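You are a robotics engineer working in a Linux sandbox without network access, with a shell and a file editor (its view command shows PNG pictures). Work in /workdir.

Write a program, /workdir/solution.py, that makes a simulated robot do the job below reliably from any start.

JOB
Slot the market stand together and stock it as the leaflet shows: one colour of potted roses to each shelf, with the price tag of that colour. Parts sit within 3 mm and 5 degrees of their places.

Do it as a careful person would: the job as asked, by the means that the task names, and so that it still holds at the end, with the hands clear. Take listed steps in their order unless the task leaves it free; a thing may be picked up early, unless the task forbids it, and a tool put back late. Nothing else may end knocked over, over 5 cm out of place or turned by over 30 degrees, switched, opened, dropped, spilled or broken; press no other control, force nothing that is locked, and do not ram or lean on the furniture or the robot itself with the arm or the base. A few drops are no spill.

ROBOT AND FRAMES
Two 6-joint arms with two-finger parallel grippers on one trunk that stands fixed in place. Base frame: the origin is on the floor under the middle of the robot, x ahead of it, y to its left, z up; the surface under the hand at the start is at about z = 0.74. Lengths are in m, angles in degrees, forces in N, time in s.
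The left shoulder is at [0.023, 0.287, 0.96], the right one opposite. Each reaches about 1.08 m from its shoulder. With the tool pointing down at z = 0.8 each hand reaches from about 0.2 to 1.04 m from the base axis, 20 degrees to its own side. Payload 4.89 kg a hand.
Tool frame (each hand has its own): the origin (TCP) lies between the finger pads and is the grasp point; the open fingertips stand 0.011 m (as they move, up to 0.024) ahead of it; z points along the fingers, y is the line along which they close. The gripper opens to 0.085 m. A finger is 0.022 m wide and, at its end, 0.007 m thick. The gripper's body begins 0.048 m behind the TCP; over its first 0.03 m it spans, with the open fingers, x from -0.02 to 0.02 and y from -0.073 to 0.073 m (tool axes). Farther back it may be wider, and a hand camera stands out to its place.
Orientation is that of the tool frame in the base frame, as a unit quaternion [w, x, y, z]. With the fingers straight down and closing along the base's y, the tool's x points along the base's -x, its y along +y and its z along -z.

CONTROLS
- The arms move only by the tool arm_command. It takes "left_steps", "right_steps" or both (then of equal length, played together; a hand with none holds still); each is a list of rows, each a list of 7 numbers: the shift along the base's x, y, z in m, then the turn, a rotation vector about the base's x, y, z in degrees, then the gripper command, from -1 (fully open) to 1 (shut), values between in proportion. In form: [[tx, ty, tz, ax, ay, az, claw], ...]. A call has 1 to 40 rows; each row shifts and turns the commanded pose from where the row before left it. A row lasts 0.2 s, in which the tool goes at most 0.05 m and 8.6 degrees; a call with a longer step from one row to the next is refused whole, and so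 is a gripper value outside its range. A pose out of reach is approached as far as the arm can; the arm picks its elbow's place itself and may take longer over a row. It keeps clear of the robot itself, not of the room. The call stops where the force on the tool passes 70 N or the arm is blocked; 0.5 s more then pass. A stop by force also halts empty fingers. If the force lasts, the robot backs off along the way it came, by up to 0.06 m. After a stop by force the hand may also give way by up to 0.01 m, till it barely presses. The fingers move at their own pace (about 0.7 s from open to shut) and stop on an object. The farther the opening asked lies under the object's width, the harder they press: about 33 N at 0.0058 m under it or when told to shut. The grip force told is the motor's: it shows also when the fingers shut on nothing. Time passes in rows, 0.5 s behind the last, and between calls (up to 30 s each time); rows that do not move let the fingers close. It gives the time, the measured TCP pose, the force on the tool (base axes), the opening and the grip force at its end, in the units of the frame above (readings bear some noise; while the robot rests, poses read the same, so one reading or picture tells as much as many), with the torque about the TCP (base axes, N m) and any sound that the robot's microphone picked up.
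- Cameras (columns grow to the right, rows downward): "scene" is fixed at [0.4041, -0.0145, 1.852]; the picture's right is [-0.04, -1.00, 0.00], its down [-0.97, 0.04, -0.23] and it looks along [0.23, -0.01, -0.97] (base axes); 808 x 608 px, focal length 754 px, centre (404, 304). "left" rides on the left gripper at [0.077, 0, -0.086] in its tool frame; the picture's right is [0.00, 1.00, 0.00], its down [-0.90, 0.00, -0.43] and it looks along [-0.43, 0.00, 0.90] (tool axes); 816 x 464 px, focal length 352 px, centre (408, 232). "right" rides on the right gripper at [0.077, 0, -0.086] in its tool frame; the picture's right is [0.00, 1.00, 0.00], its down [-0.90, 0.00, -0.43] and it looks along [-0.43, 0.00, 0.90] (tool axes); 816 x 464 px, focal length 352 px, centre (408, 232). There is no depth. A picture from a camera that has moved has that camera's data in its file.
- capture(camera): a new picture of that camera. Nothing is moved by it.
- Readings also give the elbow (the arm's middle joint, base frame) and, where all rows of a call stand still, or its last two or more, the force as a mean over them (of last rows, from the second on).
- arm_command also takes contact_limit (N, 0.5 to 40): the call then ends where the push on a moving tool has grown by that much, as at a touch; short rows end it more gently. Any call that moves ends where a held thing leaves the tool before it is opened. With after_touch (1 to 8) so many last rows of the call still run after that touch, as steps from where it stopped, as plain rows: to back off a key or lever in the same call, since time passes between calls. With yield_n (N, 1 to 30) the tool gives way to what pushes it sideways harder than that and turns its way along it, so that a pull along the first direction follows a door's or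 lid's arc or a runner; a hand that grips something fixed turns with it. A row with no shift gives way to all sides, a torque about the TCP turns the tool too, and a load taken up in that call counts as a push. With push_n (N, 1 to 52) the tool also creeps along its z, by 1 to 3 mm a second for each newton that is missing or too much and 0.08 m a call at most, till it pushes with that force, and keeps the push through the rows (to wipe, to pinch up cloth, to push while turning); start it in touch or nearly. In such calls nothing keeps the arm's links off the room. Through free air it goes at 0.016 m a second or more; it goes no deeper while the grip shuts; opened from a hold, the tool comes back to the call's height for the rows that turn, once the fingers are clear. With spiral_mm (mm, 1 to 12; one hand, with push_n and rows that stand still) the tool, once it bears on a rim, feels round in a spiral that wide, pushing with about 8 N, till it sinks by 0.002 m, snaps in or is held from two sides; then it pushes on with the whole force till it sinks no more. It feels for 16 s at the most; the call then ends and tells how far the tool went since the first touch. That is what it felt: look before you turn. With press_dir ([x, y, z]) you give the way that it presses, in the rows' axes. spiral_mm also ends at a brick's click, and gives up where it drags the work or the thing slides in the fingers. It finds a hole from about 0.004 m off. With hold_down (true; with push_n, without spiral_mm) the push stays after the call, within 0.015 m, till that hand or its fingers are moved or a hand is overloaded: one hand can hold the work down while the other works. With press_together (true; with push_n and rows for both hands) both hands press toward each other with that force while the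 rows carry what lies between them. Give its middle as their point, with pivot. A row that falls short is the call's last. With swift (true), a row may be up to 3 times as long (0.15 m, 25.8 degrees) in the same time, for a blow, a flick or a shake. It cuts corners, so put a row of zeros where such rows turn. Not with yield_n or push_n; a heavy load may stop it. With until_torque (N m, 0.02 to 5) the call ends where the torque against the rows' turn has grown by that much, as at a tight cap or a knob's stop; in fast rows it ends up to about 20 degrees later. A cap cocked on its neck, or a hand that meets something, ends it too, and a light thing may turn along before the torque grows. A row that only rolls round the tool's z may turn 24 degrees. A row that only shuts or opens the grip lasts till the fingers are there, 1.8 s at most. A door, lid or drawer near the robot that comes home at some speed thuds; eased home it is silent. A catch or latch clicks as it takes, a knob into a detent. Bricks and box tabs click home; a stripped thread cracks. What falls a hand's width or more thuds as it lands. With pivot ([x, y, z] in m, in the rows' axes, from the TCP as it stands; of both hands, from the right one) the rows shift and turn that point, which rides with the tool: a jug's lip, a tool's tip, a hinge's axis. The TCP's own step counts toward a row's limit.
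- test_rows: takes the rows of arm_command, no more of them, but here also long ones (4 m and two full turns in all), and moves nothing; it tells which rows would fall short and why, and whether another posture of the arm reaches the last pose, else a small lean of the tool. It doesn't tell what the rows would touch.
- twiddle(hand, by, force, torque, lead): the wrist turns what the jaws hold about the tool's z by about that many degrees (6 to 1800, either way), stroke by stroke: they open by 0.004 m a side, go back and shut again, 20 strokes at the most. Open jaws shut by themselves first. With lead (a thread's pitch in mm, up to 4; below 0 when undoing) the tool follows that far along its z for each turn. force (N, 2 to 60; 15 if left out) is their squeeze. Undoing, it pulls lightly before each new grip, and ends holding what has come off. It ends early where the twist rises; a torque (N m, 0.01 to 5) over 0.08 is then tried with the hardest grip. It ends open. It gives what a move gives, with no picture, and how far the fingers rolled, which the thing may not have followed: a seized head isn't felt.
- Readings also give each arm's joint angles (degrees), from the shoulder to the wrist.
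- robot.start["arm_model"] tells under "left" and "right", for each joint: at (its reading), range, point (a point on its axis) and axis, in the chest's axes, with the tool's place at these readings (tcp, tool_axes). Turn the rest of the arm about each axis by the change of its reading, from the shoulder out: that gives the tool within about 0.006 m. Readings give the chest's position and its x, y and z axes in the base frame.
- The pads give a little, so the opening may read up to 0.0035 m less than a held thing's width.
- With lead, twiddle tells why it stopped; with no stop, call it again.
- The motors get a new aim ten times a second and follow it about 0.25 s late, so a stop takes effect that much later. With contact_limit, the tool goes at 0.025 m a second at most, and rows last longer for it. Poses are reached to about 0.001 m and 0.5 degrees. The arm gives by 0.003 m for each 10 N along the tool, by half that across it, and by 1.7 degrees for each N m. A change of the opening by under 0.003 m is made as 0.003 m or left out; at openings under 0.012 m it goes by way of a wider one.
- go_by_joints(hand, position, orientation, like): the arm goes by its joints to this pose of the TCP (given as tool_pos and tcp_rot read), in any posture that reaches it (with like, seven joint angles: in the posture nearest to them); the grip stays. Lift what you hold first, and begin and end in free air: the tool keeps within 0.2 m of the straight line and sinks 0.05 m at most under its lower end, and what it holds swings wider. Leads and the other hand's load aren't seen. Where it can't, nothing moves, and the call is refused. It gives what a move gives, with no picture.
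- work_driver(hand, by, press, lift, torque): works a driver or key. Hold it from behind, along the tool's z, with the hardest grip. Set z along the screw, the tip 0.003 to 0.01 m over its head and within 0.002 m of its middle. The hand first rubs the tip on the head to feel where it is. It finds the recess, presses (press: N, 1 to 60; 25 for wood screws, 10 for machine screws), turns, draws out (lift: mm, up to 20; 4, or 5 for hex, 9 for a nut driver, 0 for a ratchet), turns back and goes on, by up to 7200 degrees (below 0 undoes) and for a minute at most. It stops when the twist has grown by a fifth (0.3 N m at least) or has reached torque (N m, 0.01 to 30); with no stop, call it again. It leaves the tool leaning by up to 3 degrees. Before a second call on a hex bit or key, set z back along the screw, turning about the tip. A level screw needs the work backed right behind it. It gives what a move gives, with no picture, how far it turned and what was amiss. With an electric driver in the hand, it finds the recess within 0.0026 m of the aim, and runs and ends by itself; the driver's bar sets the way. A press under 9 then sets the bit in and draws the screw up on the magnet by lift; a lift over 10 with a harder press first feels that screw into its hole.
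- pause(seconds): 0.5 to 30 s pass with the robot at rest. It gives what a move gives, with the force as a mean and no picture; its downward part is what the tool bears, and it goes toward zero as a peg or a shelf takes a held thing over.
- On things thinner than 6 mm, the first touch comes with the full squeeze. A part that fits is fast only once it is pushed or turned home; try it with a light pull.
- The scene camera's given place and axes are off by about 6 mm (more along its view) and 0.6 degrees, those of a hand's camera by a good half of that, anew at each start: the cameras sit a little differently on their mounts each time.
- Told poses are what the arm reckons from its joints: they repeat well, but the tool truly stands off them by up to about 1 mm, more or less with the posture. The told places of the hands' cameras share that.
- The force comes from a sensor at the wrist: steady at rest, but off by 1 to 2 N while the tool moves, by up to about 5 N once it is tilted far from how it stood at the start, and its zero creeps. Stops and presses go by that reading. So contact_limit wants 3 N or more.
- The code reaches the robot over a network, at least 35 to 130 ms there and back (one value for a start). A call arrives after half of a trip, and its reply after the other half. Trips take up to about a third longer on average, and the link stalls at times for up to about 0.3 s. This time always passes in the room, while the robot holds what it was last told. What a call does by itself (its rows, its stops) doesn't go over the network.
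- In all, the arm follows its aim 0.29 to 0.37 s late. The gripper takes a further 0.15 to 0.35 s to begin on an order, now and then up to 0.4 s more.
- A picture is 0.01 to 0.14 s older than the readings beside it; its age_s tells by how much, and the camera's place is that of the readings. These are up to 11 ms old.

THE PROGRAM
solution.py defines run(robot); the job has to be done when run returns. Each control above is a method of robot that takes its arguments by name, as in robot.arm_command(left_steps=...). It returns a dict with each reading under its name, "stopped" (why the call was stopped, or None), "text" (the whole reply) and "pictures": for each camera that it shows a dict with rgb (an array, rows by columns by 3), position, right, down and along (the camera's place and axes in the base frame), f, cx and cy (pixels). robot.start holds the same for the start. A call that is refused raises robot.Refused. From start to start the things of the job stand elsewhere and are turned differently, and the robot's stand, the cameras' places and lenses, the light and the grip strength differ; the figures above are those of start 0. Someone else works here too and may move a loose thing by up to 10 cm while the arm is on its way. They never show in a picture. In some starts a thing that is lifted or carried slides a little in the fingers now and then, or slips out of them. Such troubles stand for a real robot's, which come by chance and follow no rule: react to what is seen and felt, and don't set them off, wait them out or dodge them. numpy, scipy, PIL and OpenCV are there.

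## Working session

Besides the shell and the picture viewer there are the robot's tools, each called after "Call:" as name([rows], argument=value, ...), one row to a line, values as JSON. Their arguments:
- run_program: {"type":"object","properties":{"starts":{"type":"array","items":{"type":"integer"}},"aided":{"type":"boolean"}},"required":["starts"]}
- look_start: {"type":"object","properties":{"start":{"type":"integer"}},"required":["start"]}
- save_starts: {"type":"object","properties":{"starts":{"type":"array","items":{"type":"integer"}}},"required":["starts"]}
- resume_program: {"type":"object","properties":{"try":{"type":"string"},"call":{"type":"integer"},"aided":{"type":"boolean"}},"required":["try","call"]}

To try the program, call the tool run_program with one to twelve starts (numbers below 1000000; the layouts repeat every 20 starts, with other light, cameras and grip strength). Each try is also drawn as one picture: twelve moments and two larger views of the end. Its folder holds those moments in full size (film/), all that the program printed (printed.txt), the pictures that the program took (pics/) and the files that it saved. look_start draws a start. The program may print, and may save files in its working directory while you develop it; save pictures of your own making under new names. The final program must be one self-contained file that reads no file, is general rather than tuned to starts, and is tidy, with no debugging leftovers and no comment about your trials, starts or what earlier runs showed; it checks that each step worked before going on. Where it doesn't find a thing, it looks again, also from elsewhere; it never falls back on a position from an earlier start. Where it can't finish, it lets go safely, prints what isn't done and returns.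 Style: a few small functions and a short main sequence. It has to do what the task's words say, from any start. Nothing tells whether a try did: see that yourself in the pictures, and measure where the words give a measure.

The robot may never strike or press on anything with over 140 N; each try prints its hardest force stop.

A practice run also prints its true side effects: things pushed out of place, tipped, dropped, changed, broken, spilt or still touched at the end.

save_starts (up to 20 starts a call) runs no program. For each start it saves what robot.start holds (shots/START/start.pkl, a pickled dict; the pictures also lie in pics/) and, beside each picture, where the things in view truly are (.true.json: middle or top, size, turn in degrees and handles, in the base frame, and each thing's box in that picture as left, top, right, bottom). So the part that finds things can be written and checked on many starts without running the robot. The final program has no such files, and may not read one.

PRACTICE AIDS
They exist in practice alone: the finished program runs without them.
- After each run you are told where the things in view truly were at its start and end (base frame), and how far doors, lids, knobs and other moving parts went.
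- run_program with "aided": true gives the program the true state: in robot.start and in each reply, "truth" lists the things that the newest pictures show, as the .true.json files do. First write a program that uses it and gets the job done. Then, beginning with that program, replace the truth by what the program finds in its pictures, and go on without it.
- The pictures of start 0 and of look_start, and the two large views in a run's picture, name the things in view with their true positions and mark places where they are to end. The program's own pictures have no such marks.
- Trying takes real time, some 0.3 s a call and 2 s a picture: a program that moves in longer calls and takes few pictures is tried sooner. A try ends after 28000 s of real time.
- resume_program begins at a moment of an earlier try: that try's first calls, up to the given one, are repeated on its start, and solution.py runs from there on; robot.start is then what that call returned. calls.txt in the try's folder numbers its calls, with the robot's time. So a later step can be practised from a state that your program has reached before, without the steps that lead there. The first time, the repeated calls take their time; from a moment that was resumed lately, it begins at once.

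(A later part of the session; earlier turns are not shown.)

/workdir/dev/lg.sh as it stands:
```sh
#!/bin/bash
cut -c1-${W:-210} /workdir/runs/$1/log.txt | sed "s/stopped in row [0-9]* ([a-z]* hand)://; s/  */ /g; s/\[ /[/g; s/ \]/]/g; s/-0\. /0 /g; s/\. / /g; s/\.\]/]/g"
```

```bash
cd /workdir && cat src/50_room.py; cat dev/trace.py; cat dev/vt.py
```

```text
# ---------------------------------------------------------------- the table as a whole

STATIONS = ((0.56, 0.24), (0.72, 0.36), (0.77, 0.20)), ((0.54, 0.42), (0.74, 0.52), (0.60, 0.55), (0.66, 0.05))
CIRCLING = (0, 0, 0.32), (-45, 15, 0.27), (-100, 0, 0.27), (0, 25, 0.30), (55, 5, 0.27)
LENS_SPREAD = (3.5, 3.5, 7, 0.4, 0.4, 0.4)
HIGH, LOW = 0.21, 0.07


def clearance(boxes, poses, cloud):
    """The least distance, negative inside, from a cloud's points to boxes that ride with the tool through these poses."""
    least = 0.1
    for T in poses:
        local = apply(inv(T), cloud.data[distance(cloud.data, T[:3, 3]) < 0.3])[:, None]
        least = np.maximum(boxes[..., 0] - local, local - boxes[..., 1]).max(2).min(initial=least)
    return least


class Room:
    """What is known of the table, and the ways to learn more and to move over it.

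    `stand` is the foot's pose and `built` lists the leaflet's steps that are done. `loose` has the poses of all other
    things, `vacant` the free places on the tray for a rose or tag, and `snags` the tool's poses at which a grasp failed.
    """

    def __init__(self, robot):
        self.robot = robot
        self.left, self.right = self.hands = Hand(robot, 'left'), Hand(robot, 'right')
        self.stand, self.built, self.loose = None, [], {kind: [] for kind in KINDS}
        self.vacant, self.snags, self.headroom = {ROSE: [], TAG: []}, [], HIGH

    def known(self):
        """Every known thing's kind and pose."""
        seated = [] if self.stand is None else [(kind, self.stand @ T) for kind, T in [(FOOT_BOARD, SAME)] + self.built]
        return seated + [(kind, T) for kind, poses in self.loose.items() for T in poses]

    def things(self, but=None):
        return [(kind.shape, T) for kind, T in self.known() if T is not but]

    def cloud(self, but=None):
        return cKDTree(np.vstack([np.zeros((0, 3))] + [apply(T, shape.points) for shape, T in self.things(but)]))

    def filled(self, place):
        return any(place is other for _, other in self.built)

    def undone(self):
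        return [(kind, place) for kind, place in FRAME + STOCK if not self.filled(place)]

    def lacks(self, kind):
        """Whether fewer loose things of this kind are known than the leaflet still needs."""
        return len(self.loose[kind]) < sum(other is kind for other, _ in self.undone())

    def note(self, kind, poses):
        """Take in newly seen things of a kind, as long as some are missing."""
        for T in poses:
            if not any(other is kind and overlap(kind.shape, T, pose) for other, pose in self.known()):
                self.loose[kind].append(T)
            if not self.lacks(kind):
                return

    def forget(self, kind, spot, radius):
        self.loose[kind] = [T for T in self.loose[kind] if distance(middle(kind.shape, T), spot) > radius]

    # ---- moving

    def park(self, hand):
        spot = shift(0.42, hand.side * 0.35, 1.1) @ DOWN
        if distance(hand.aim[:3, 3], spot[:3, 3]) > 0.02:
            self._cross(hand, spot)

    def travel(self, hand, target):
        """Take a hand to a pose, over everything on the way, with the other one parked."""
        self.park(self.left if hand is self.right else self.right)
        self._cross(hand, target)

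    def _cross(self, hand, target):
        boxes, cloud = gripper_boxes(max(hand.gap, WIDE * (1 - hand.claw) / 2)), self.cloud()
        if hand.load:
            load = apply(hand.held, hand.load.shape.points)
            boxes = np.vstack([boxes, [np.c_[load.min(0), load.max(0) + (0, 0, 0.015)]]])
        hang = max(T[2, 3] - lowest(boxes, T).min() for T in (hand.aim, target))
        for inward in (0, 0.04, 0.08, 0.12, 0):
            for height in TRAY + hang + np.arange(self.headroom, 0.24, 0.015):
                ends = [raised(T, max(height - T[2, 3], 0)) for T in (hand.aim, target)]
                way = [ends[0], *(shift(y=-hand.side * inward) @ T for T in ends), ends[1]]
                poses = [ends[0]] + [T for leg in zip(way, way[1:]) for T in hand.path(*leg, 0.025)]
                if clearance(boxes, poses, cloud) > 0.012:
                    break
            if all(hand.outmost(T) < max(hand.bound, *map(hand.outmost, ends)) + MM for T in poses[::2]):
                break
        if stopped := hand.go(*way, target):
            self.headroom = HIGH
            raise Trouble(f'the {hand.name} arm {stopped}')

    # ---- looking

    def look_from(self, hand, target):
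        self.travel(hand, target)
        return hand.look()

    def tour(self, hand, targets):
        """Views from these poses; an empty gripper is opened out of the camera's way."""
        views = []
        for target in targets:
            self.travel(hand, target)
            if not hand.load:
                hand.grip(WIDE)
            views.append(hand.look())
        return views

    def overview(self, hand, stations):
        """Views of the hand's side of the table from high up; they also show where the table ends."""
        views = []
        for x, y in stations:
            target = shift(x, hand.side * y, 1.08) @ turn('y', 10) @ DOWN
            for view in self.tour(hand, [target] * int(hand.ease(target) > 5)):
                hand.bound = max(hand.bound, table_end(view, hand.side) + 0.005)
                views.append(view)
        return views

    def viewpoints(self, hand, spot):
        """Poses from which this hand can look at a spot from all round."""
        cloud, boxes, chosen = self.cloud(), gripper_boxes(WIDE), []
        for yaw, lean, reach in CIRCLING:
            targets = (viewpoint(spot, reach + farther, hand.side * yaw, lean + more)
                       for more in (0, 10, 20) for farther in (0, 0.04, 0.08, 0.12))
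            chosen += itertools.islice((T for T in targets if lowest(boxes, T).min() > TRAY + 0.06
                                        and clearance(boxes, [T], cloud) > 0.02 and hand.ease(T, cloud) > 8), 1)
        return chosen

    def circle(self, spot):
        """Close views of a spot, taken by the hand that gets more of them."""
        spot = np.r_[spot[:2], TRAY]
        hands = self.hands if spot[1] > self.stand[1, 3] + 0.12 else self.hands[::-1]
        hand, targets = max(((hand, self.viewpoints(hand, spot)) for hand in hands), key=lambda pair: min(len(pair[1]), 4))
        if len(targets) < 2:
            raise Trouble('no camera gets near the place')
        return self.tour(hand, targets)

    # ---- finding things

    def calibrate(self, hand):
        """Find the foot, and learn the camera's mounting error by looking at it from all round."""
        views = []
        for stations in STATIONS * 2:
            views += self.overview(hand, stations)
            for foot in FOOT_BOARD.find(sorted(views, key=lambda view: abs(view.eye[1]))[:1], ())[:1]:
                views += self.tour(hand, self.viewpoints(hand, foot[:3, 3]))
                for chosen, reaches in ((views[-5:], (14, 10, 6, 3, 2)), (views, (4, 3, 2))):
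                    share, foot = fit(chosen, FOOT, foot, (10, 10, 3, 0, 0, 2), reaches=reaches, lens_spread=LENS_SPREAD)
                if share > 0.7:
                    toward = self.right.chain.points[0] - foot[:3, 3]
                    self.stand = at_height(foot, TRAY) @ turn('z', 180 * (foot[:3, 1] @ toward > 0))
                    return views
                hand.lens[:], views = 0, []
        raise Trouble(f'the {hand.name} camera gives no clear view of the foot')

    def explore(self):
        """Find the foot and all parts. The foot looks the same both ways round: its front is taken toward the right arm."""
        self.take_stock(self.calibrate(self.left) + self.calibrate(self.right))
        self.seek(KINDS)
        self.headroom = LOW

    def take_stock(self, views):
        for kind in filter(self.lacks, KINDS):
            self.note(kind, kind.find(views, self.things()))

    def rescan(self, views, spot, kinds):
        """From close views of a spot, note afresh the roses there and any missing thing of these kinds."""
        for rose in ROSES.values():
            self.forget(rose, np.r_[spot[:2], TRAY + 0.02], NEARBY - 0.03)
        for kind in filter(self.lacks, dict.fromkeys([*ROSES.values(), *kinds])):
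            self.note(kind, kind.find_near(views, self.things(), spot))

    def stray(self, view, colour, visited):
        """A spot at which the view shows this colour where nothing of it is known; None if there is none."""
        known = [middle(kind.shape, T) for kind, T in self.known() if kind.colour == colour] + visited
        for ray, size in patches(view, colour, least=20):
            spot = view.eye + ray * (TRAY + 0.02 - view.eye[2]) / ray[2]
            if all(low < v < high for v, (low, high) in zip(spot, AREA)) and 9 * MM < size[0] * distance(spot, view.eye) < 0.04 \
                    and all(np.linalg.norm(np.cross(point - view.eye, ray)) > 0.028 for point in known):
                return spot
        return None

    def seek(self, kinds):
        """Look from more and more places, and follow up patches of colour, until nothing of these kinds is missing."""
        visited = []
        for hand, stations in [(None, ())] + list(itertools.product(self.hands[::-1], STATIONS)):
            if not any(map(self.lacks, kinds)):
                return
            if hand:
                views = self.overview(hand, stations)
                self.take_stock(views)
            else:
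                for arm in self.hands:
                    self.park(arm)
                views = [View(self.robot.capture(camera='scene')['pictures']['scene'])]
            for kind, view in itertools.product(kinds, views):
                while kind.colour in TINTS and self.lacks(kind) and len(visited) < 8 \
                        and (spot := self.stray(view, kind.colour, visited)) is not None:
                    visited.append(spot)
                    with contextlib.suppress(Trouble):
                        self.rescan(self.circle(spot), spot, TAGS.values())

    def sight_stand(self, views, *others):
        """Correct the stand's pose. With several views, look for it round about if it has been moved."""
        frame = Group([(FOOT, SAME)] + [(kind.shape, T) for kind, T in self.built if kind.colour == 'wood'])
        others = [*others] + [(kind.shape, self.stand @ T) for kind, T in self.built if kind.colour != 'wood']
        share, T = fit(views, frame, self.stand, (3, 3, 1, 0, 0, 1), others=others)
        if share < 0.6 and len(views) > 1:
            guesses = search(views, frame, [shift(z=TRAY)], np.add.outer(self.stand[:2, 3], (-NEARBY, NEARBY)))
            guesses = [guess @ turn('z', 180 * (guess[:3, 0] @ T[:3, 0] < 0)) for guess in guesses]
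            share, T = surest([(share, T)] + [fit(views, frame, guess, (5, 5, 1, 0, 0, 3)) for guess in guesses])
        if share < 0.5:
            raise Trouble('the stand is not where it was', self.stand[:3, 3])
        self.stand = at_height(T, TRAY)

# ======== dev tracing
import time, os, pickle, traceback
np.set_printoptions(precision=2,suppress=True,linewidth=170)
_S={'n':0,'t':0,'room':None,'seat':None,'rep':{}}
_RESUME=None
_DROP={}
def P(*a):
    with open('log.txt','a') as f: print('[%d %.0f]'%(_S['n'],_S['t']),*a,file=f)
_K=np.array([1e3,1e3,1e3,1,1,1])
def mm6(T): return as_six(T)*_K
def heading(T): return np.degrees(np.arctan2(T[1, 0], T[0, 0]))
def xyzh(T): return np.r_[T[:3,3]*1e3,heading(T)]
class _Robot:
    def __init__(s,r): s.r=r; s.start=r.start; s.Refused=r.Refused
    def __getattr__(s,name):
        def call(**k):
            rep=getattr(s.r,name)(**k); _S['n']+=1; _S['t']=rep.get('clock',_S['t'])
            if name!='capture': _S['rep']=rep; _S['truth']=rep.get('truth')
            else:
                c=k['camera']; _S[c]=_S.get(c,0)+1; P('  capture',c)
                h=getattr(_S['room'],c,None)
                _S.setdefault('caps',[]).append(dict(n=_S['n'],cam=c,k=_S[c],gap=h and h.gap,tcp=h and h.pose[:3,3],truth=rep.get('truth')))
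                pickle.dump(_S['caps'],open('caps.pkl','wb'))
            return rep
        return call
def _wrap(name,before=None,after=None,owner=None):
    f=getattr(owner,name) if owner else globals()[name]
    def g(*a,**k):
        if before: before(*a,**k)
        t=time.time()
        try: r=f(*a,**k)
        except Trouble as e:
            _S['seat']=None
            if not getattr(e,'told',0): P('TROUBLE in',name,e,None if e.spot is None else (e.spot*1e3).round())
            e.told=1; raise
        _S['dt']=time.time()-t
        if after: after(r,*a,**k)
        return r
    setattr(owner,name,g) if owner else globals().update({name:g})
def _sent(r,h,steps,**o):
    rep=_S['rep']
    if not steps: return
    extra=[l for l in rep['text'].split('\n') if not l.startswith(('left','right','chest','clock','stopped','stops so')) and l.strip()]
    if o or r or extra or len(steps)==1 or _S['seat'] is not None:
        P('   ',h.name[0],len(steps),'CL%d'%o['contact_limit'] if o else '',(h.pose[:3,3]*1e3).round(1) if _S['seat'] is None else 'e %s'%(step_to(_S['seat'],h.pose)*_K).round(1),'F',np.array(rep[h.name+'_ft_force']),'gap %.1f'%(h.gap*1e3),'TOUCH' if r and 'changed by as much' in r else (r or '')[:110],*extra)
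_wrap('send',after=_sent,owner=Hand)
def _snap(room,*a):
    st=dict(stand=room.stand,built=[i for i,(k,T) in enumerate(FRAME+STOCK) if room.filled(T)],loose={k.name:v for k,v in room.loose.items()},
            vacant=(room.vacant[ROSE],room.vacant[TAG]),snags=room.snags,
            hands=[(h.lens.copy(),h.claw,h.bound,h.aim,h.chain.__dict__) for h in room.hands])
    pickle.dump(st,open('state_%d.pkl'%_S['n'],'wb'))
def _tilt(T): return np.degrees(np.arccos(np.clip(T[2,2],-1,1)))
def _loose(room,kinds=KINDS): return {k.name:[xyzh(T).round().astype(int).tolist()+(['TILT %.0f'%_tilt(T)] if T[2,2]<0.995 else []) for T in room.loose[k]] for k in kinds if room.loose[k]}
def _lacks(room): return 'LACKS',[k.name for k in KINDS if room.lacks(k)]
_wrap('__init__',lambda room,r:_S.update(room=room),owner=Room)
_wrap('set_in',lambda room,kind,place:(_snap(room),P('=====',kind.name,(place[:3,3]*1e3).round())))
_wrap('plan',after=lambda r,room,kind,*a:P('  plan %.1f'%r.cost,*(() if r.hand is None else (r.hand.name,'at',xyzh(r.pose).round(),'grasp',mm6(r.grasp.pose@DOWN).round(),'tool',mm6(r.pose@r.twin@r.grasp.pose@DOWN).round()))))
for _n in ('fetch','put','check','pick','line_up'): _wrap(_n)
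_wrap('lay_down',lambda room,h,g:P('LAYDOWN',xyzh(g).round(),'tilt %.0f'%_tilt(g)))
_wrap('recover',lambda room,k,p,spot:spot is None or P('RECOVER',(spot*1e3).round()))
_wrap('review',lambda room:(_snap(room),P('===== review')))
_wrap('insert',lambda h,seat:(_S.update(seat=seat,n0=_S['n'])),lambda r,h,seat:(_S.update(seat=None),P('  inserted',h.load.name,'calls',_S['n']-_S['n0'],(step_to(seat,h.pose)*_K).round(1),'early %.1f'%(early(h.grasp,h.held)*1e3))))
_wrap('calibrate',after=lambda r,room,h:P('calib',h.name,len(r),xyzh(room.stand),h.lens*_K,'bound %.3f'%h.bound),owner=Room)
_wrap('take_stock',after=lambda r,room,v:P('stock',len(v),'%.0fs'%_S['dt'],_loose(room),*_lacks(room)),owner=Room)
_wrap('rescan',after=lambda r,room,v,spot,kinds:P('rescan',len(v),(spot*1e3).round(),'%.0fs'%_S['dt'],_loose(room,dict.fromkeys([*ROSES.values(),*kinds])),*_lacks(room)),owner=Room)
_wrap('stray',after=lambda r,room,v,c,vis:r is None or P('stray',c,(r*1e3).round()),owner=Room)
_wrap('sight_stand',lambda room,*a:_S.update(stand=room.stand),lambda r,room,v,*a:P('  stand',len(v),'q%.2f'%_S['q'],mm6(inv(_S['stand'])@room.stand)[[0,1,5]]),owner=Room)
_wrap('fit',after=lambda r,*a,**k:_S.update(q=r[0]))
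_d=lambda a,b:None if b is None else mm6(inv(a)@b).round(1)
for _c in (Board,Rose):
    _wrap('over_seat',after=lambda r,k,v,seat,o:P('  over_seat',k.name,_d(seat,r),*(() if r is None else ('miss %.1f'%(1e3*distance(apply(r,k.marks),apply(seat,k.marks)).max()),))),owner=_c)
_wrap('confirm',after=lambda r,k,v,g,o:P('  confirm',k.name,'q%.2f'%_S['q'],_d(g,r)),owner=Board)
_wrap('confirm',after=lambda r,k,v,g,o:P('  confirm',k.name,None if r is None else ((r-g)[:2,3]*1e3).round(1)),owner=Rose)
_wrap('in_hand',after=lambda r,k,v,held:P('  in_hand',k.name,None if r is None else (step_to(held,r)*_K).round(1)),owner=Board)
_line_up=line_up
def line_up(room,hand,place):
    i=[k for k,(_,T) in enumerate(FRAME+STOCK) if T is place][0]
    if _DROP.get(i):
        share,height=_DROP[i].pop(0)
        to=lookout(hand.load,room.stand@place@inv(hand.held)); T=stepped(hand.aim,step_to(hand.aim,to)*share)
        room.travel(hand,at_height(T,max(T[2,3],hand.aim[2,3]+height))); P('FORCED DROP'); hand.grip(WIDE)
    return _line_up(room,hand,place)
_explore=Room.explore
def _restore(room):
    if not _RESUME: return _explore(room)
    st=pickle.load(open(_RESUME,'rb')); kinds={k.name:k for k in KINDS}
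    room.stand=st['stand']; room.built=[(FRAME+STOCK)[i] for i in st['built']]; room.loose={kinds[n]:v for n,v in st['loose'].items()}
    room.vacant={ROSE:st['vacant'][0],TAG:st['vacant'][1]}; room.snags=st['snags']; room.headroom=LOW
    for h,(lens,claw,bound,aim,ch) in zip(room.hands,st['hands']):
        h.lens[:]=lens; h.claw=claw; h.bound=bound; h.aim=aim; h.chain.__dict__.update(ch)
Room.explore=_restore
_run=run
def run(robot):
    if 'arm_model' not in robot.start: robot.start['arm_model']=pickle.load(open('/workdir/shots/0/start.pkl','rb'))['arm_model']
    try: _run(_Robot(robot)); P('END')
    except Exception:
        P(traceback.format_exc()); print('EXC',traceback.format_exc()[-300:])
import sys,glob,json,os,pickle,time
sys.path.insert(0,'/workdir/dev')
import util
for f in sorted(glob.glob('/workdir/src/*.py')): exec(compile(open(f).read(),f,'exec'))
np.set_printoptions(precision=2,suppress=True,linewidth=170)
def mkview(path,lens,gap=0.085,tcp=None):
    c=util.load(path)
    if 'scene' in path: return View(c)
    told=shift(*c['position']); told[:3,:3]=Rotation.from_matrix(np.column_stack([c['right'],c['down'],c['along']])).as_matrix()
    return View(c,lens,(told@inv(CAMERA_MOUNT))[:3,3] if tcp is None else tcp,gap)
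def truth(s):
    th={}
    for c in ['scene','left','right']:
        for t in json.load(open(f'/workdir/shots/{s%20}/pics/000_{c}.true.json'))['things']: th[(t['name'],tuple(t['centre']))]=t
    return list(th.values())
def mm6(T): return as_six(T)*[1e3,1e3,1e3,1,1,1]
def xyzh(T): return np.r_[T[:3,3]*1e3,heading(T)]
def draw(view,items,scale=2,others=(),mask=True):
    im=view.rgb.clip(0,255).astype(np.uint8).copy()
    if mask: im[view.free==0]=im[view.free==0]//2+np.array([0,50,0],np.uint8)
    im=cv2.resize(im,None,fx=scale,fy=scale,interpolation=cv2.INTER_CUBIC)
    for part,T in items:
        pts,pix,ac,sg=visible_edges(view,part,T,'wood',[o for o in list(items)+list(others) if o[1] is not T and hasattr(o[0],'hides')])
        for p,s in zip(pix,sg):
            q=((p+0.5)*scale-0.5).round().astype(int)
            if np.abs(q).max()<1e5: cv2.circle(im,tuple(map(int,q)),1,{1:(0,255,0),-1:(255,0,255),0:(0,255,255)}[int(s)],-1)
    return im
def pics(run,cam): return sorted(p for p in glob.glob(f'/workdir/runs/{run}/pics/*_{cam}.png'))
def orth(v,T,xr,yr,res,ax=(0,1),w=0):
    xs=np.arange(xr[0],xr[1],res); ys=np.arange(yr[1],yr[0],-res)
    P=np.full((len(ys),len(xs),3),float(w)); P[...,ax[0]]=xs[None]; P[...,ax[1]]=ys[:,None]
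    uv=v.project(apply(T,P)).astype(np.float32)
    return cv2.remap(v.rgb,uv,None,cv2.INTER_CUBIC).clip(0,255).astype(np.uint8)
def blobs(im,xr,yr,res,thr,lo=20,hi=1000):
    g=im.astype(float).mean(2); m=(g<thr).astype(np.uint8)
    n,lab,st,cen=cv2.connectedComponentsWithStats(m)
    return [np.round([(xr[0]+cen[i,0]*res)*1e3,(yr[1]-cen[i,1]*res)*1e3,st[i,2]*res*1e3,st[i,3]*res*1e3],1) for i in range(1,n) if lo*1e-6<st[i,4]*res*res<hi*1e-6]
LS=(3.5,3.5,7,.4,.4,.4)
def edge_offsets(acc,views,part,T,others=(),reach=2):
    """per outline segment: how far (mm) the seen edge lies outside the model's"""
    for v in views:
        pts,pix,ac,st=match_edges(v,part,T,'wood',others,reach)
        if not len(pts): continue
        uv=(pts@part.basis.T)
        e=part.ends-part.starts; d=uv[:,None,:2]-part.starts
        s=np.clip((d*e).sum(2)/(e*e).sum(1),0,1); seg=np.linalg.norm(d-s[...,None]*e,axis=2).argmin(1)
        n=np.c_[unit(e)[:,1],-unit(e)[:,0],np.zeros(len(e))][seg]@part.basis
        p0=v.project(apply(T,pts)); g=((v.project(apply(T,pts+MM*n))-p0)*ac).sum(1); r=((pix-p0)*ac).sum(1)
        onface=np.abs(uv[:,2,None]-part.depths).min(1)<1e-6
        for k,a,b,c,o in zip(seg,r,g,st,onface):
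            if c>0.05 and abs(b)>0.5 and o: acc.setdefault(k,[]).append(a/b)
def report(acc,part,minlen=2.5):
    for k in sorted(acc):
        a,b=part.starts[k]*1e3,part.ends[k]*1e3
        if np.linalg.norm(a-b)>minlen and len(acc[k])>3: print(f'({a[0]:.1f},{a[1]:.1f})-({b[0]:.1f},{b[1]:.1f}) {np.median(acc[k]):+.2f} n{len(acc[k])}',end=' | ')
    print()
def caps(run): return pickle.load(open(f'/workdir/runs/{run}/caps.pkl','rb'))
def picpath(run,c):
    ps=sorted(glob.glob(f"/workdir/runs/{run}/pics/*_{c['cam']}.png"),key=lambda p:int(os.path.basename(p).split('_')[0]))
    n=sum(d['cam']==c['cam'] for d in caps(run))
    return ps[len(ps)-n+c['k']-1]
def state(run,n=10**9):
    ps=sorted((int(p.split('_')[-1][:-4]),p) for p in glob.glob(f'/workdir/runs/{run}/state_*.pkl'))
    return pickle.load(open(([p for k,p in ps if k<=n] or [ps[0][1]])[-1],'rb'))
def cap(run,n):
    c=[c for c in caps(run) if c['n']==n][0]
    v=mkview(picpath(run,c),state(run)['hands'][c['cam']=='right'][0],c['gap'],c.get('tcp')); v.truth=c['truth']; v.n=n; v.cam=c['cam']
    return v
def show(ims,cols=2,name='v'):
    h=max(i.shape[0] for i in ims); w=max(i.shape[1] for i in ims)
    ims=[np.pad(i.astype(np.uint8),((0,h-i.shape[0]),(0,w-i.shape[1]),(0,0))) for i in ims]
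    while len(ims)%cols: ims.append(ims[0]*0)
    util.save(f'/workdir/dev/{name}.png',np.vstack([np.hstack(ims[k:k+cols]) for k in range(0,len(ims),cols)]))
def label(im,t):
    im=np.ascontiguousarray(im.astype(np.uint8)); cv2.putText(im,str(t),(5,20),0,0.6,(255,255,0),2); return im
def heading(T): return np.degrees(np.arctan2(T[1, 0], T[0, 0]))

class FakeRobot:
    class Refused(Exception): pass
    def __init__(s,n): s.start=pickle.load(open(f'/workdir/shots/{n%20}/start.pkl','rb'))
def mkroom(run,n):
    room=Room(FakeRobot(int(run.split('start')[1]))); st=state(run,n); kinds={k.name:k for k in KINDS}
    room.stand=st['stand']; room.built=[(FRAME+STOCK)[i] for i in st['built']]; room.loose={kinds[n]:v for n,v in st['loose'].items()}
    room.vacant={ROSE:st['vacant'][0],TAG:st['vacant'][1]}; room.snags=st['snags']; room.headroom=LOW
    for h,(lens,claw,bound,aim,ch) in zip(room.hands,st['hands']):
        h.lens[:]=lens; h.claw=claw; h.bound=bound; h.aim=aim; h.chain.__dict__.update(ch)
    return room
```

```bash
cd /workdir && cat src/20_vision.py
```

```text
# ---------------------------------------------------------------- the gripper's shape

CAMERA_MOUNT = at(77, 0, -86) @ turn('y', -25.53) @ turn('z', 90)
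BODY_BOXES = np.array([[(-20, 20), (-73, 73), (-80, -48)], [(-42, 42), (-42, 42), (-190, -75)],
                       [(-56, 97), (-24, 24), (-120, -78)], [(-46, 46), (-46, 46), (-290, -190)]]) * MM


def finger_reach(gap):
    """How far the fingertips stand ahead of the grasp point at this opening."""
    return np.sqrt(57.15 ** 2 - (gap / MM / 2 - 4.9) ** 2) * MM - 0.0328


def finger_boxes(gap):
    """Boxes round both fingers at this opening, in the tool's frame: (box, axis, low or high)."""
    tip, half = finger_reach(gap) / MM, gap / MM / 2
    one = np.array([[(-11, 11), (half, half + 7), (tip - 6, tip)],
                    [(-11, 11), (half, half + 13), (tip - 39, tip - 6)],
                    [(-15, 15), (half, half + 30), (tip - 59, tip - 39)],
                    [(-20, 20), (0.6 * half, min(half + 45, 73)), (-62, tip - 59)]])
    other = one.copy()
    other[:, 1] = -one[:, 1, ::-1]
    return np.vstack([one, other]) * MM


def gripper_boxes(gap):
    return np.vstack([finger_boxes(gap), BODY_BOXES])


def lowest(boxes, T, way=(0, 0, 1)):
    """For each box at this pose of the tool, the least coordinate that it has along a direction."""
    return way @ T[:3, 3] + (boxes * (way @ T[:3, :3])[:, None]).min(2).sum(1)


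# ---------------------------------------------------------------- pictures

TINTS = {'red': lambda r, g, b: r - np.maximum(g, b),
         'yellow': lambda r, g, b: np.minimum(r, g) - b,
         'purple': lambda r, g, b: b - g}


class View:
    """A picture with its camera. `lens` is that camera's mounting error, shared by all its pictures.

    For a hand's camera, the tool's place and opening are given: the tool's reading then fixes the camera's place.
    """

    def __init__(self, picture, lens=np.zeros(6), tcp=None, gap=None):
        self.rgb = np.asarray(picture['rgb'], np.float32)
        self.told = shift(*picture['position'])
        axes = np.column_stack([picture['right'], picture['down'], picture['along']])
        self.told[:3, :3] = Rotation.from_matrix(axes).as_matrix()
        self.f, self.centre = picture['f'], np.array([picture['cx'], picture['cy']]) - 0.5
        self.lens, self.tones = lens, {}
        self.free = np.zeros(self.rgb.shape[:2], np.uint8)
        self.free[2:-6, 2:-2] = 1
        if tcp is not None:
            self.tool = self.told @ inv(CAMERA_MOUNT)
            self.tool[:3, 3] = tcp
            self.told = self.tool @ CAMERA_MOUNT
            for block in finger_boxes(gap) + (-0.7 * MM, 0.7 * MM):
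                pixels = self.project(apply(self.tool, list(itertools.product(*block))))
                cv2.fillConvexPoly(self.free, cv2.convexHull(pixels.round().astype(np.int32)), 0)

    @property
    def pose(self):
        return self.told @ nudge(self.lens)

    @property
    def eye(self):
        return self.pose[:3, 3]

    def tone(self, colour):
        """An image in which things of this colour are bright; about 0 to 1."""
        if colour not in self.tones:
            rgb = cv2.GaussianBlur(self.rgb, (0, 0), 0.8)
            if colour in TINTS:
                image = TINTS[colour](*rgb.transpose(2, 0, 1)) / (rgb.max(2) + 8)
            elif colour == 'white':
                rgb *= (0.84, 0.91, 1)  # the pots' white is a warm one, and the trays' grey a cool one
                image = (rgb.min(2) / 255) ** 2.2 * (rgb.min(2) / (rgb.max(2) + 1)) ** 2
            else:
                image = cv2.GaussianBlur(((self.rgb[..., 1:] / 255) ** 2.2).mean(2), (0, 0), 0.7)
            self.tones[colour] = image
        return self.tones[colour]

    def project(self, points, pose=None):
        local = apply(inv(self.pose if pose is None else pose), points)
        return self.centre + self.f * local[..., :2] / np.maximum(local[..., 2:], 1e-3)

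    def rays(self, pixels):
        flat = (np.asarray(pixels, float) - self.centre) / self.f
        return unit(np.concatenate([flat, np.ones_like(flat[..., :1])], -1) @ self.pose[:3, :3].T)

    def steepness(self, points):
        return unit(self.eye - points)[..., 2]

    def sample(self, colour, pixels):
        """The tone at these pixels; nan outside the picture and on the fingers."""
        grid = np.clip(pixels, -9, 9999).astype(np.float32).reshape(len(pixels), -1, 2)
        values = cv2.remap(self.tone(colour), grid, None, cv2.INTER_LINEAR)
        values[cv2.remap(self.free, grid, None, cv2.INTER_NEAREST) == 0] = np.nan
        return values.reshape(pixels.shape[:-1])


def contrast(inside, outside, colour):
    return inside - outside if colour in TINTS else (inside - outside) / (inside + outside + 0.03)


def best_views(views, points, count=4):
    """The views that show most of these points from near and from above."""
    def merit(view):
        shown = ~np.isnan(view.sample('wood', view.project(points)))
        return np.mean(shown * view.steepness(points) / distance(view.eye, points))
    return sorted(views, key=merit)[-count:]


# ---------------------------------------------------------------- fitting a shape's edges to pictures

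def visible_edges(view, shape, T, colour, others):
    """The shape's edge points in sight, their normals in the picture and the sign of the contrast due there."""
    eye = apply(inv(T), view.eye)
    facing = np.einsum('nfk,nk->nf', shape.normals, unit(eye - shape.points)) > 0.02
    keep = facing.any(1) & ~(facing.all(1) & (shape.light[:, 0] == shape.light[:, 1]))
    keep[keep] = ~hidden([(shape, T), *others], view.eye, apply(T, shape.points[keep]))
    index = np.flatnonzero(keep)
    face = np.where(facing[index, 0], 0, 1)
    points = shape.points[index]
    pixels = view.project(apply(T, points))
    along = unit(view.project(apply(T, points + MM * shape.tangents[index])) - pixels)
    inward = view.project(apply(T, points + MM * shape.inwards[index, face])) - pixels
    across = along[:, ::-1] * (1, -1)
    across *= np.where((across * inward).sum(1) < 0, -1, 1)[:, None]
    sign = np.where(shape.light[index, face], 1, -1)
    if colour not in TINTS:
        shaded = shape.normals[index, face] @ T[2, :3] < 0.7
        sign[shaded & (sign > 0) & ~facing[index].all(1)] = 0
    return points, pixels, across, sign


def match_edges(view, shape, T, colour, others, reach):
    """For each edge point in sight, the best edge within `reach` pixels across it, and that edge's strength.

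    From close by, a coloured thing's edges are taken by brightness, since those of its tint shift with the background.
    """
    points, pixels, across, sign = visible_edges(view, shape, T, colour, others)
    if not len(points):
        return points, pixels, across, np.zeros(0)
    due = np.ones(len(points), bool)
    if colour in TINTS and reach <= 2:
        outer, inner = (view.sample(colour, pixels + way * across) for way in (-1.5, 1.5))
        due, colour, sign = sign * (inner - outer) > 0.02, 'wood', 0 * sign
    steps = np.arange(-reach - 1, reach + 1.25, 0.5)
    lines = pixels[:, None, None] + steps[:, None, None] * across[:, None, None] \
        + np.array([-1.0, 0, 1])[:, None] * (across[:, ::-1] * (1, -1))[:, None, None]
    profile = view.sample(colour, lines).mean(2)
    seen = ~np.isnan(profile).any(1)
    points, pixels, across, sign, due, profile = (a[seen] for a in (points, pixels, across, sign, due, profile))
    slope = profile[:, 2:] - profile[:, :-2]
    if colour not in TINTS:
        slope /= 2 * profile.mean(1, keepdims=True) + 0.03
    strength = np.where(sign[:, None] == 0, np.abs(slope), sign[:, None] * slope)
    steps = steps[1:-1]
    peak = (strength[:, 1:-1] >= strength[:, :-2]) & (strength[:, 1:-1] > strength[:, 2:])
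    best = 1 + (peak * strength[:, 1:-1] * np.exp(-0.7 * (steps[1:-1] / reach) ** 2)).argmax(1)
    rows = np.arange(len(best))
    before, top, after = (strength[rows, best + k] for k in (-1, 0, 1))
    offset = steps[best] + 0.25 * np.clip((after - before) / np.maximum(2 * top - before - after, 1e-6), -1, 1)
    return points, pixels + offset[:, None] * across, across, np.where(peak[rows, best - 1] & due, top, 0)


def solve(residuals, x, spread, weight, tolerance, rounds=3):
    """Robust least squares from x on; `spread` tells how far each unknown is expected to lie from zero."""
    x, free = x.copy(), np.flatnonzero(spread)
    for _ in range(rounds):
        r = residuals(x)
        J = np.column_stack([(residuals(x + 1e-4 * spread * np.eye(len(x))[k]) - r) / 1e-4 for k in free])
        w = weight / (1 + (r / tolerance) ** 2) ** 2
        step = np.linalg.solve(J.T @ (J * w[:, None]) + np.eye(len(free)), -J.T @ (w * r) - x[free] / spread[free])
        x[free] += step * spread[free]
    return x


def fit(views, shape, guess, spread, colour='wood', others=(), reaches=(8, 5, 3, 2, 2), frame=None, lens_spread=(0,) * 6):
    """Refine a shape's pose on its edges. Returns the share of its edges in sight that were found, and the pose.

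    `spread` gives the guess's doubt along and about the base's axes, or those of `frame` (mm, degrees).
    With `lens_spread` the camera's mounting error is refined as well.
    """
    frame = shift(*middle(shape, guess)) if frame is None else frame
    local = inv(frame) @ guess
    spread = np.r_[spread, lens_spread] * np.tile([MM, MM, MM, 1, 1, 1], 2)
    x = np.r_[np.zeros(6), views[0].lens]
    for reach in reaches:
        found = [match_edges(view, shape, frame @ nudge(x[:6]) @ local, colour, others, reach) for view in views]
        strength = np.concatenate([f[3] for f in found])
        if len(strength) < 15:
            return 0.0, guess

        def residuals(x):
            T = frame @ nudge(x[:6]) @ local
            poses = [view.told @ nudge(x[6:]) if spread[6:].any() else view.pose for view in views]
            return np.concatenate([((view.project(apply(T, points), pose) - pixels) * across).sum(1)
                                   for view, pose, (points, pixels, across, _) in zip(views, poses, found)])

        x = solve(residuals, x, spread, np.clip(strength / 0.15, 0, 1) ** 2, 0.6 * reach)
        views[0].lens[:] = x[6:]
    return float(np.mean((np.abs(residuals(x)) < 1.0) & (strength > 0.03))), frame @ nudge(x[:6]) @ local


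def surest(fits):
    return max(fits, key=lambda pair: pair[0], default=(0.0, None))


# ---------------------------------------------------------------- searching the table

def contrast_maps(views, colour, xs, ys, z):
    """Over a level grid, the mean contrast across an edge for each of 16 ways that it may face."""
    grid = np.stack([*np.meshgrid(xs, ys, indexing='ij'), np.full((len(xs), len(ys)), z)], -1)
    total, count = np.zeros((2, 8) + grid.shape[:2], np.float32)
    for view in views:
        image = view.sample(colour, view.project(grid))
        image[view.steepness(grid) < 0.6] = np.nan
        for k in range(8):
            dx, dy = np.cos(k * np.pi / 8), np.sin(k * np.pi / 8)
            inside, outside = (cv2.warpAffine(image, np.array([[1, 0, -s * dy], [0, 1, -s * dx]]), image.shape[::-1])
                               for s in (1, -1))
            step = np.clip(contrast(inside, outside, colour) / 0.3, -1, 1)
            total[k] += np.nan_to_num(step)
            count[k] += ~np.isnan(step)
    mean = total / np.maximum(count, min(len(views), 2))
    return np.vstack([mean, -mean])


def upper_edges(shape, rest):
    """A hundred points on the edges of the faces that look up, and the way toward the lighter side at each."""
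    index, face = np.nonzero(shape.normals @ rest[2, :3] > 0.85)
    some = np.linspace(0, len(index) - 1, 100).astype(int)
    index, face = index[some], face[some]
    lighter = shape.inwards[index, face] @ rest[:3, :3].T * np.where(shape.light[index, face], 1, -1)[:, None]
    return apply(rest, shape.points[index]), np.degrees(np.arctan2(lighter[:, 1], lighter[:, 0]))


def search(views, shape, rests, area, colour='wood', count=8, cell=3 * MM):
    """Likely poses, the best first, of a shape that rests in one of these ways, shifted over the area and turned."""
    edges = [upper_edges(shape, rest) for rest in rests]
    radius = max(np.linalg.norm(points[:, :2], axis=1).max() for points, _ in edges)
    pad = int(radius / cell) + 2
    xs, ys = (np.arange(low - pad * cell, high + pad * cell, cell) for low, high in area)
    n, m = len(xs) - 2 * pad, len(ys) - 2 * pad
    maps, peaks = {}, []
    for rest, (points, lighter) in zip(rests, edges):
        levels = np.round(points[:, 2] / cell).astype(int)
        maps.update({k: contrast_maps(views, colour, xs, ys, k * cell) for k in set(levels) - set(maps)})
        best, best_yaw = np.zeros((2, n, m), np.float32)
        for yaw in np.arange(0, 360, np.degrees(1.3 * cell / radius)):
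            cells = pad + np.round(apply(turn('z', yaw), points)[:, :2] / cell).astype(int)
            score = np.zeros((n, m), np.float32)
            for (i, j), k, way in zip(cells, levels, np.round((lighter + yaw) / 22.5).astype(int) % 16):
                score += maps[k][way, i:i + n, j:j + m]
            best_yaw[score > best] = yaw
            best = np.maximum(best, score)
        for _ in range(count):
            i, j = np.unravel_index(best.argmax(), best.shape)
            peaks.append((best[i, j], shift(xs[pad + i], ys[pad + j]) @ turn('z', best_yaw[i, j]) @ rest))
            for u, v in [(0, 0), *np.round(apply(turn('z', best_yaw[i, j]), points)[:, :2] / cell)]:
                cv2.circle(best, (int(j + v), int(i + u)), 5, 0, -1)
    return [T for _, T in sorted(peaks, key=lambda peak: -peak[0])[:count]]


def patches(view, colour, least=40):
    """The patches of this colour that are wholly in sight: the ray to each, and its two half axes in radians."""
    mask = cv2.morphologyEx(((view.tone(colour) > 0.48) * view.free).astype(np.uint8), cv2.MORPH_CLOSE, np.ones((3, 3)))
    _, labels, stats, _ = cv2.connectedComponentsWithStats(mask)
    rim = cv2.erode(view.free, np.ones((3, 3))) == 0
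    found = []
    for k in set(np.flatnonzero(stats[:, cv2.CC_STAT_AREA] > least)) - set(labels[rim]):
        rays = view.rays(np.argwhere(labels == k)[:, ::-1])
        weights = (rays @ view.pose[:3, 2]) ** 3
        variances = np.linalg.eigvalsh(np.cov(rays.T, aweights=weights))
        found.append((unit(weights @ rays), 2 * np.sqrt(np.abs(variances[:0:-1]))))
    return found


def meeting_point(eyes, rays):
    across = np.eye(3) - np.einsum('ni,nj->nij', rays, rays)
    return np.linalg.solve(across.sum(0), np.einsum('nij,nj->i', across, eyes))


def spots(views, colour, least, most):
    """Points over the table where several views see a patch whose half axes lie between these sizes (mm)."""
    sights = [(view.eye, *patch) for view in views for patch in patches(view, colour)]
    if len(sights) < 2:
        return []
    eyes, rays, sizes = map(np.array, zip(*sights))

    def witnesses(point):
        size = sizes * distance(point, eyes)[:, None] / MM
        miss = np.linalg.norm(np.cross(point - eyes, rays), axis=1)
        return set(np.flatnonzero((miss < 3.5 * MM) & (size > least).all(1) & (size < most).all(1)))

    pairs = [list(pair) for pair in itertools.combinations(range(len(rays)), 2)]
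    points = [meeting_point(eyes[pair], rays[pair]) for pair in pairs if rays[pair[0]] @ rays[pair[1]] < 0.99]
    groups = [witnesses(point) for point in points if TABLE - 0.005 < point[2] < TABLE + 0.2]
    found = []
    while groups and len(best := max(groups, key=len)) > 1:
        found.append(meeting_point(eyes[list(best)], rays[list(best)]))
        groups = [group for group in groups if not group & best]
    return found


def table_end(view, side):
    """How far out to this side the view shows the table's wood."""
    xs, ys = np.arange(0.56, 0.9, 0.02), np.arange(-0.2, 1.0, 0.005)
    grid = np.stack(np.broadcast_arrays(xs, side * ys[:, None], TABLE), -1)
    tone = view.sample('yellow', view.project(grid))
    seen = (~np.isnan(tone)).sum(1) > 2
    profile = np.nanmedian(tone[seen], axis=1)
    return ys[seen][profile > 0.7 * np.percentile(profile, 85)].max()
```

```bash
cd /workdir && ls runs | tail -30; W=190 dev/lg.sh 017_start6 | awk -F'[][ ]' '$2>=125 && $2<=195' | cut -c1-190
```

```text
014_start13
014_start15
014_start2
014_start3
014_start8
015_start5
016_start21
016_start22
016_start24
016_start28
016_start31
016_start32
016_start33
016_start34
016_start35
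016_start37
016_start38
016_start39
017_start0
017_start10
017_start13
017_start16
017_start21
017_start28
017_start3
017_start37
017_start38
017_start6
017_start7
017_start9
[125 268] l 1 [585.1 187.2 802.8] F [-0.1 0.2 0.1] gap 6.1 
[127 273] capture left
[127 273] in_hand sign [0.4 0 0 0 0 0.1]
[127 273] stand 1 q0.79 [0.36 -0.16 0.02]
[128 279] l 28 CL5 e [0.1 0.8 27.9 0.2 0 0.1] F [-0.3 0.8 0.2] gap 6.1 
[129 283] l 13 CL4 e [-0.2 0.8 0.5 0.2 0 0.1] F [0 0.7 0.7] gap 6.1 TOUCH
[129 283] inserted sign calls 2 [-0.2 0.8 0.5 0.2 0 0.1] early 0.0
[130 284] l 1 [743.2 33.6 949.1] F [0 0.6 0.1] gap 20.0 
[133 289] capture left
[133 289] stand 1 q0.76 [-0.22 0.12 -0.03]
[133 289] over_seat sign [-0.4 -0.1 0.7 0.1 0.1 0.1] miss 1.1
[133 289] ===== purple rose [-74 38 86]
[133 289] plan 0.2 right at [477 -274 758 0] grasp [0 0 34 0 0 90] tool [477 -274 792 0 0 -0]
[136 295] capture right
[136 295] confirm purple rose [-0.1 -0]
[137 299] r 15 CL5 [477.5 -273.9 792.4] F [0 0.5 -0.2] gap 42.0 
[138 300] r 1 [477.5 -273.9 792.6] F [0 0.6 -0.5] gap 31.6 
[140 304] capture right
[140 304] stand 1 q0.77 [0.01 -0.8 0.04]
[141 307] r 9 CL5 e [0.4 -0.3 21.1 -0.1 0.1 -0.3] F [0 -0.4 -0.6] gap 31.6 
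[142 309] r 8 CL4 e [0.2 -0.5 7 -0.1 0.1 -0.3] F [-0.5 1 -0.4] gap 31.6 TOUCH
[142 309] inserted purple rose calls 2 [0.2 -0.5 7 -0.1 0.1 -0.3] early 6.9
[143 310] r 1 [702.6 54.6 885.6] F [-0.3 0.9 -0.8] gap 42.3 
[146 313] capture right
[146 313] stand 1 q0.78 [0.01 0.02 0]
[146 313] confirm purple rose [0.1 -0.8]
[146 313] over_seat purple rose [0.8 0.1 0 0 0 0] miss 0.8
[146 313] ===== purple rose [-21 38 86]
[146 313] plan 0.8 right at [532 -311 758 0] grasp [0 0 34 0 0 90] tool [532 -311 792 0 0 -0]
[148 318] capture right
[148 318] confirm purple rose [-0.3 -0.3]
[149 322] r 15 CL5 [532.5 -311.2 793.1] F [-0.4 0.1 -0.1] gap 42.3 
[150 323] r 1 [532.5 -311.3 793.2] F [-0.5 0.2 -0.3] gap 31.6 
[152 327] capture right
[152 327] stand 1 q0.78 [-0.22 0.15 -0.02]
[153 330] r 9 CL5 e [0.4 -0.1 21.8 -0.1 0.2 -0.3] F [-1.3 0.4 -0.8] gap 31.6 
[154 332] r 8 CL4 e [0.4 -0.4 6.7 -0.1 0.2 -0.3] F [-0.1 0.5 -1] gap 31.6 
[154 332] inserted purple rose calls 2 [0.4 -0.4 6.7 -0.1 0.2 -0.3] early 6.3
[155 333] r 1 [709 2.3 886] F [-0.1 0.8 -0.8] gap 42.3 
[158 336] capture right
[158 336] stand 1 q0.78 [0.35 0.03 -0]
[158 336] confirm purple rose [0.7 -0.4]
[158 336] over_seat purple rose [0.4 0.7 0 0 0 0] miss 0.8
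[158 336] ===== purple rose [32 38 86]
[158 336] plan 1.0 right at [574 -235 758 0] grasp [0 0 34 0 0 90] tool [574 -235 792 0 0 -36]
[160 340] capture right
[160 340] confirm purple rose [0.1 0.1]
[161 344] r 15 CL5 [574.4 -234.2 792.9] F [-0.2 0.5 -0.5] gap 42.3 
[162 345] r 1 [574.5 -234.2 793] F [0.1 0.6 0] gap 31.6 
[164 348] capture right
[164 348] stand 1 q0.77 [-0.23 0.06 -0.02]
[165 351] r 9 CL5 e [0 0.1 22.8 0.2 0 -0] F [-0.5 0.8 -1.2] gap 31.6 
[166 353] r 8 CL4 e [0.4 0 6.8 0.2 0 -0] F [-0.8 0.3 -0.7] gap 31.6 
[166 353] inserted purple rose calls 2 [0.4 0 6.8 0.2 0 -0] early 6.5
[167 355] r 1 [713.8 -50.1 885.9] F [-0.5 -0.1 -0.3] gap 42.3 
[170 358] capture right
[170 358] stand 1 q0.76 [-0.1 -0.18 -0]
[170 358] confirm purple rose [0.7 -0.2]
[170 358] over_seat purple rose [0.2 0.7 0 0 0 -0] miss 0.7
[170 358] ===== purple tag [78 38 104]
[170 358] plan 2.5 right at [723 -225 758 -85] grasp [0 0 39 0 0 90] tool [723 -225 797 0 0 5]
[172 361] capture right
[172 361] confirm purple tag q0.98 [0 -0.4 0 0 0 -0]
[173 365] r 15 CL5 [722.2 -225.5 797.5] F [-0.3 0.4 -0.2] gap 42.3 
[174 366] r 1 [722.2 -225.5 797.7] F [-0.2 0.5 0.1] gap 36.0 
[176 369] capture right
[176 369] in_hand purple tag [0.1 -0.3 0 0 -0.5 0]
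[176 369] stand 1 q0.77 [-0.26 0.04 0.01]
[177 372] r 9 CL5 e [0.2 0 14.5 -0.1 -0.2 -0.1] F [-0.6 0.3 -0.6] gap 36.0 
[178 373] r 6 CL4 e [0.2 0.2 8.8 0 -0.2 -0.1] F [-0.3 0.1 -1.4] gap 36.0 TOUCH
[179 373] capture right
[179 373] in_hand purple tag [-0.4 -0.1 0 0.1 -1.1 -0.5]
[180 376] r 6 e [0.1 0.2 6.9 -0.4 0.3 -0.1] F [0 0.5 -0.9] gap 36.0 heard: crash
[181 376] capture right
[181 376] in_hand purple tag [-0.3 -0.1 0 0.1 -1.1 -0.4]
[182 377] r 3 CL4 e [0 0.1 4 -0.4 0.3 -0.1] F [0.2 0 -1.2] gap 36.0 
[183 377] capture right
[183 377] in_hand purple tag [-0.3 -0.1 0 0.1 -1.1 -0.4]
[183 377] inserted purple tag calls 7 [0 0.1 4 -0.4 0.3 -0.1] early 3.6
[184 378] r 1 [717.9 -95.3 905.8] F [-0.1 0.4 -0.8] gap 40.9 
[187 381] capture right
[187 381] stand 1 q0.77 [0.56 0.2 -0.04]
[187 381] over_seat purple tag [-0.2 0.2 -0.5 -0.1 0 0.1] miss 0.6
[187 381] ===== red rose [-74 -12 50]
[187 381] plan 0.2 right at [642 -228 758 0] grasp [0 0 34 0 0 90] tool [642 -228 792 0 0 -0]
[189 384] capture right
[189 384] confirm red rose [-0.7 0]
[190 388] r 15 CL5 [641.3 -228.9 793.3] F [-0.2 0.9 -1.2] gap 40.9 
[191 389] r 1 [641.3 -228.8 793.5] F [0.1 0.5 -1.6] gap 31.6 
[193 393] capture right
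[193 393] stand 1 q0.79 [0.17 -0.06 -0.02]
[194 396] r 9 CL5 e [0 -0.3 22.3 -0.2 0.3 -0.1] F [-0.5 0.3 -1] gap 31.6 
[195 398] r 8 CL4 e [0.2 -0.3 6.6 -0.2 0.3 -0.1] F [0.1 0.6 -0.6] gap 31.6 
[195 398] inserted red rose calls 2 [0.2 -0.3 6.6 -0.2 0.3 -0.1] early 6.0
```

```bash
cd /workdir && cat dev/sh.py; python3 dev/sh.py 017_start6 176 179 181 187; grep -l "heard" runs/01[4-7]*/log.txt | while read f; do echo $f; grep heard $f | cut -c1-160; done
```

```text
"""sh.py RUN n1 n2 ...: sheet of pictures -> dev/v.png"""
exec(open('/workdir/dev/vt.py').read())
show([label(cap(sys.argv[1],int(n)).rgb,n) for n in sys.argv[2:]],2)
runs/014_start0/log.txt
[455 692]     r 1  e [ 0.6 -3.8  2.7 -0.1 -0.3  0.2] F [ 1.6 -1.1  2.7] M [ 0.13  0.09 -0.01] gap 35.9  heard: thud
runs/014_start15/log.txt
[233 463]     r 2  [726.2 -62.4 982. ] F [0.  0.  0.4] M [-0.01  0.01  0.02] gap 24.1 stopped in row 2 (right hand): the held thing left the tool; the commanded
[530 890]     r 11  [ 575.8 -103.4  929. ] F [0.8 0.  0.5] M [0.02 0.11 0.01] gap 32.8 stopped in row 11 (right hand): the held thing left the tool; the command
runs/015_start5/log.txt
[305 648]     r 1  [ 526.1 -338.9  803.1] F [0.8 1.6 0. ] gap 42.6  heard: thud stops so far: 9
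runs/017_start6/log.txt
[180 376]     r 6  e [ 0.1  0.2  6.9 -0.4  0.3 -0.1] F [ 0.   0.5 -0.9] gap 36.0  heard: crash
```

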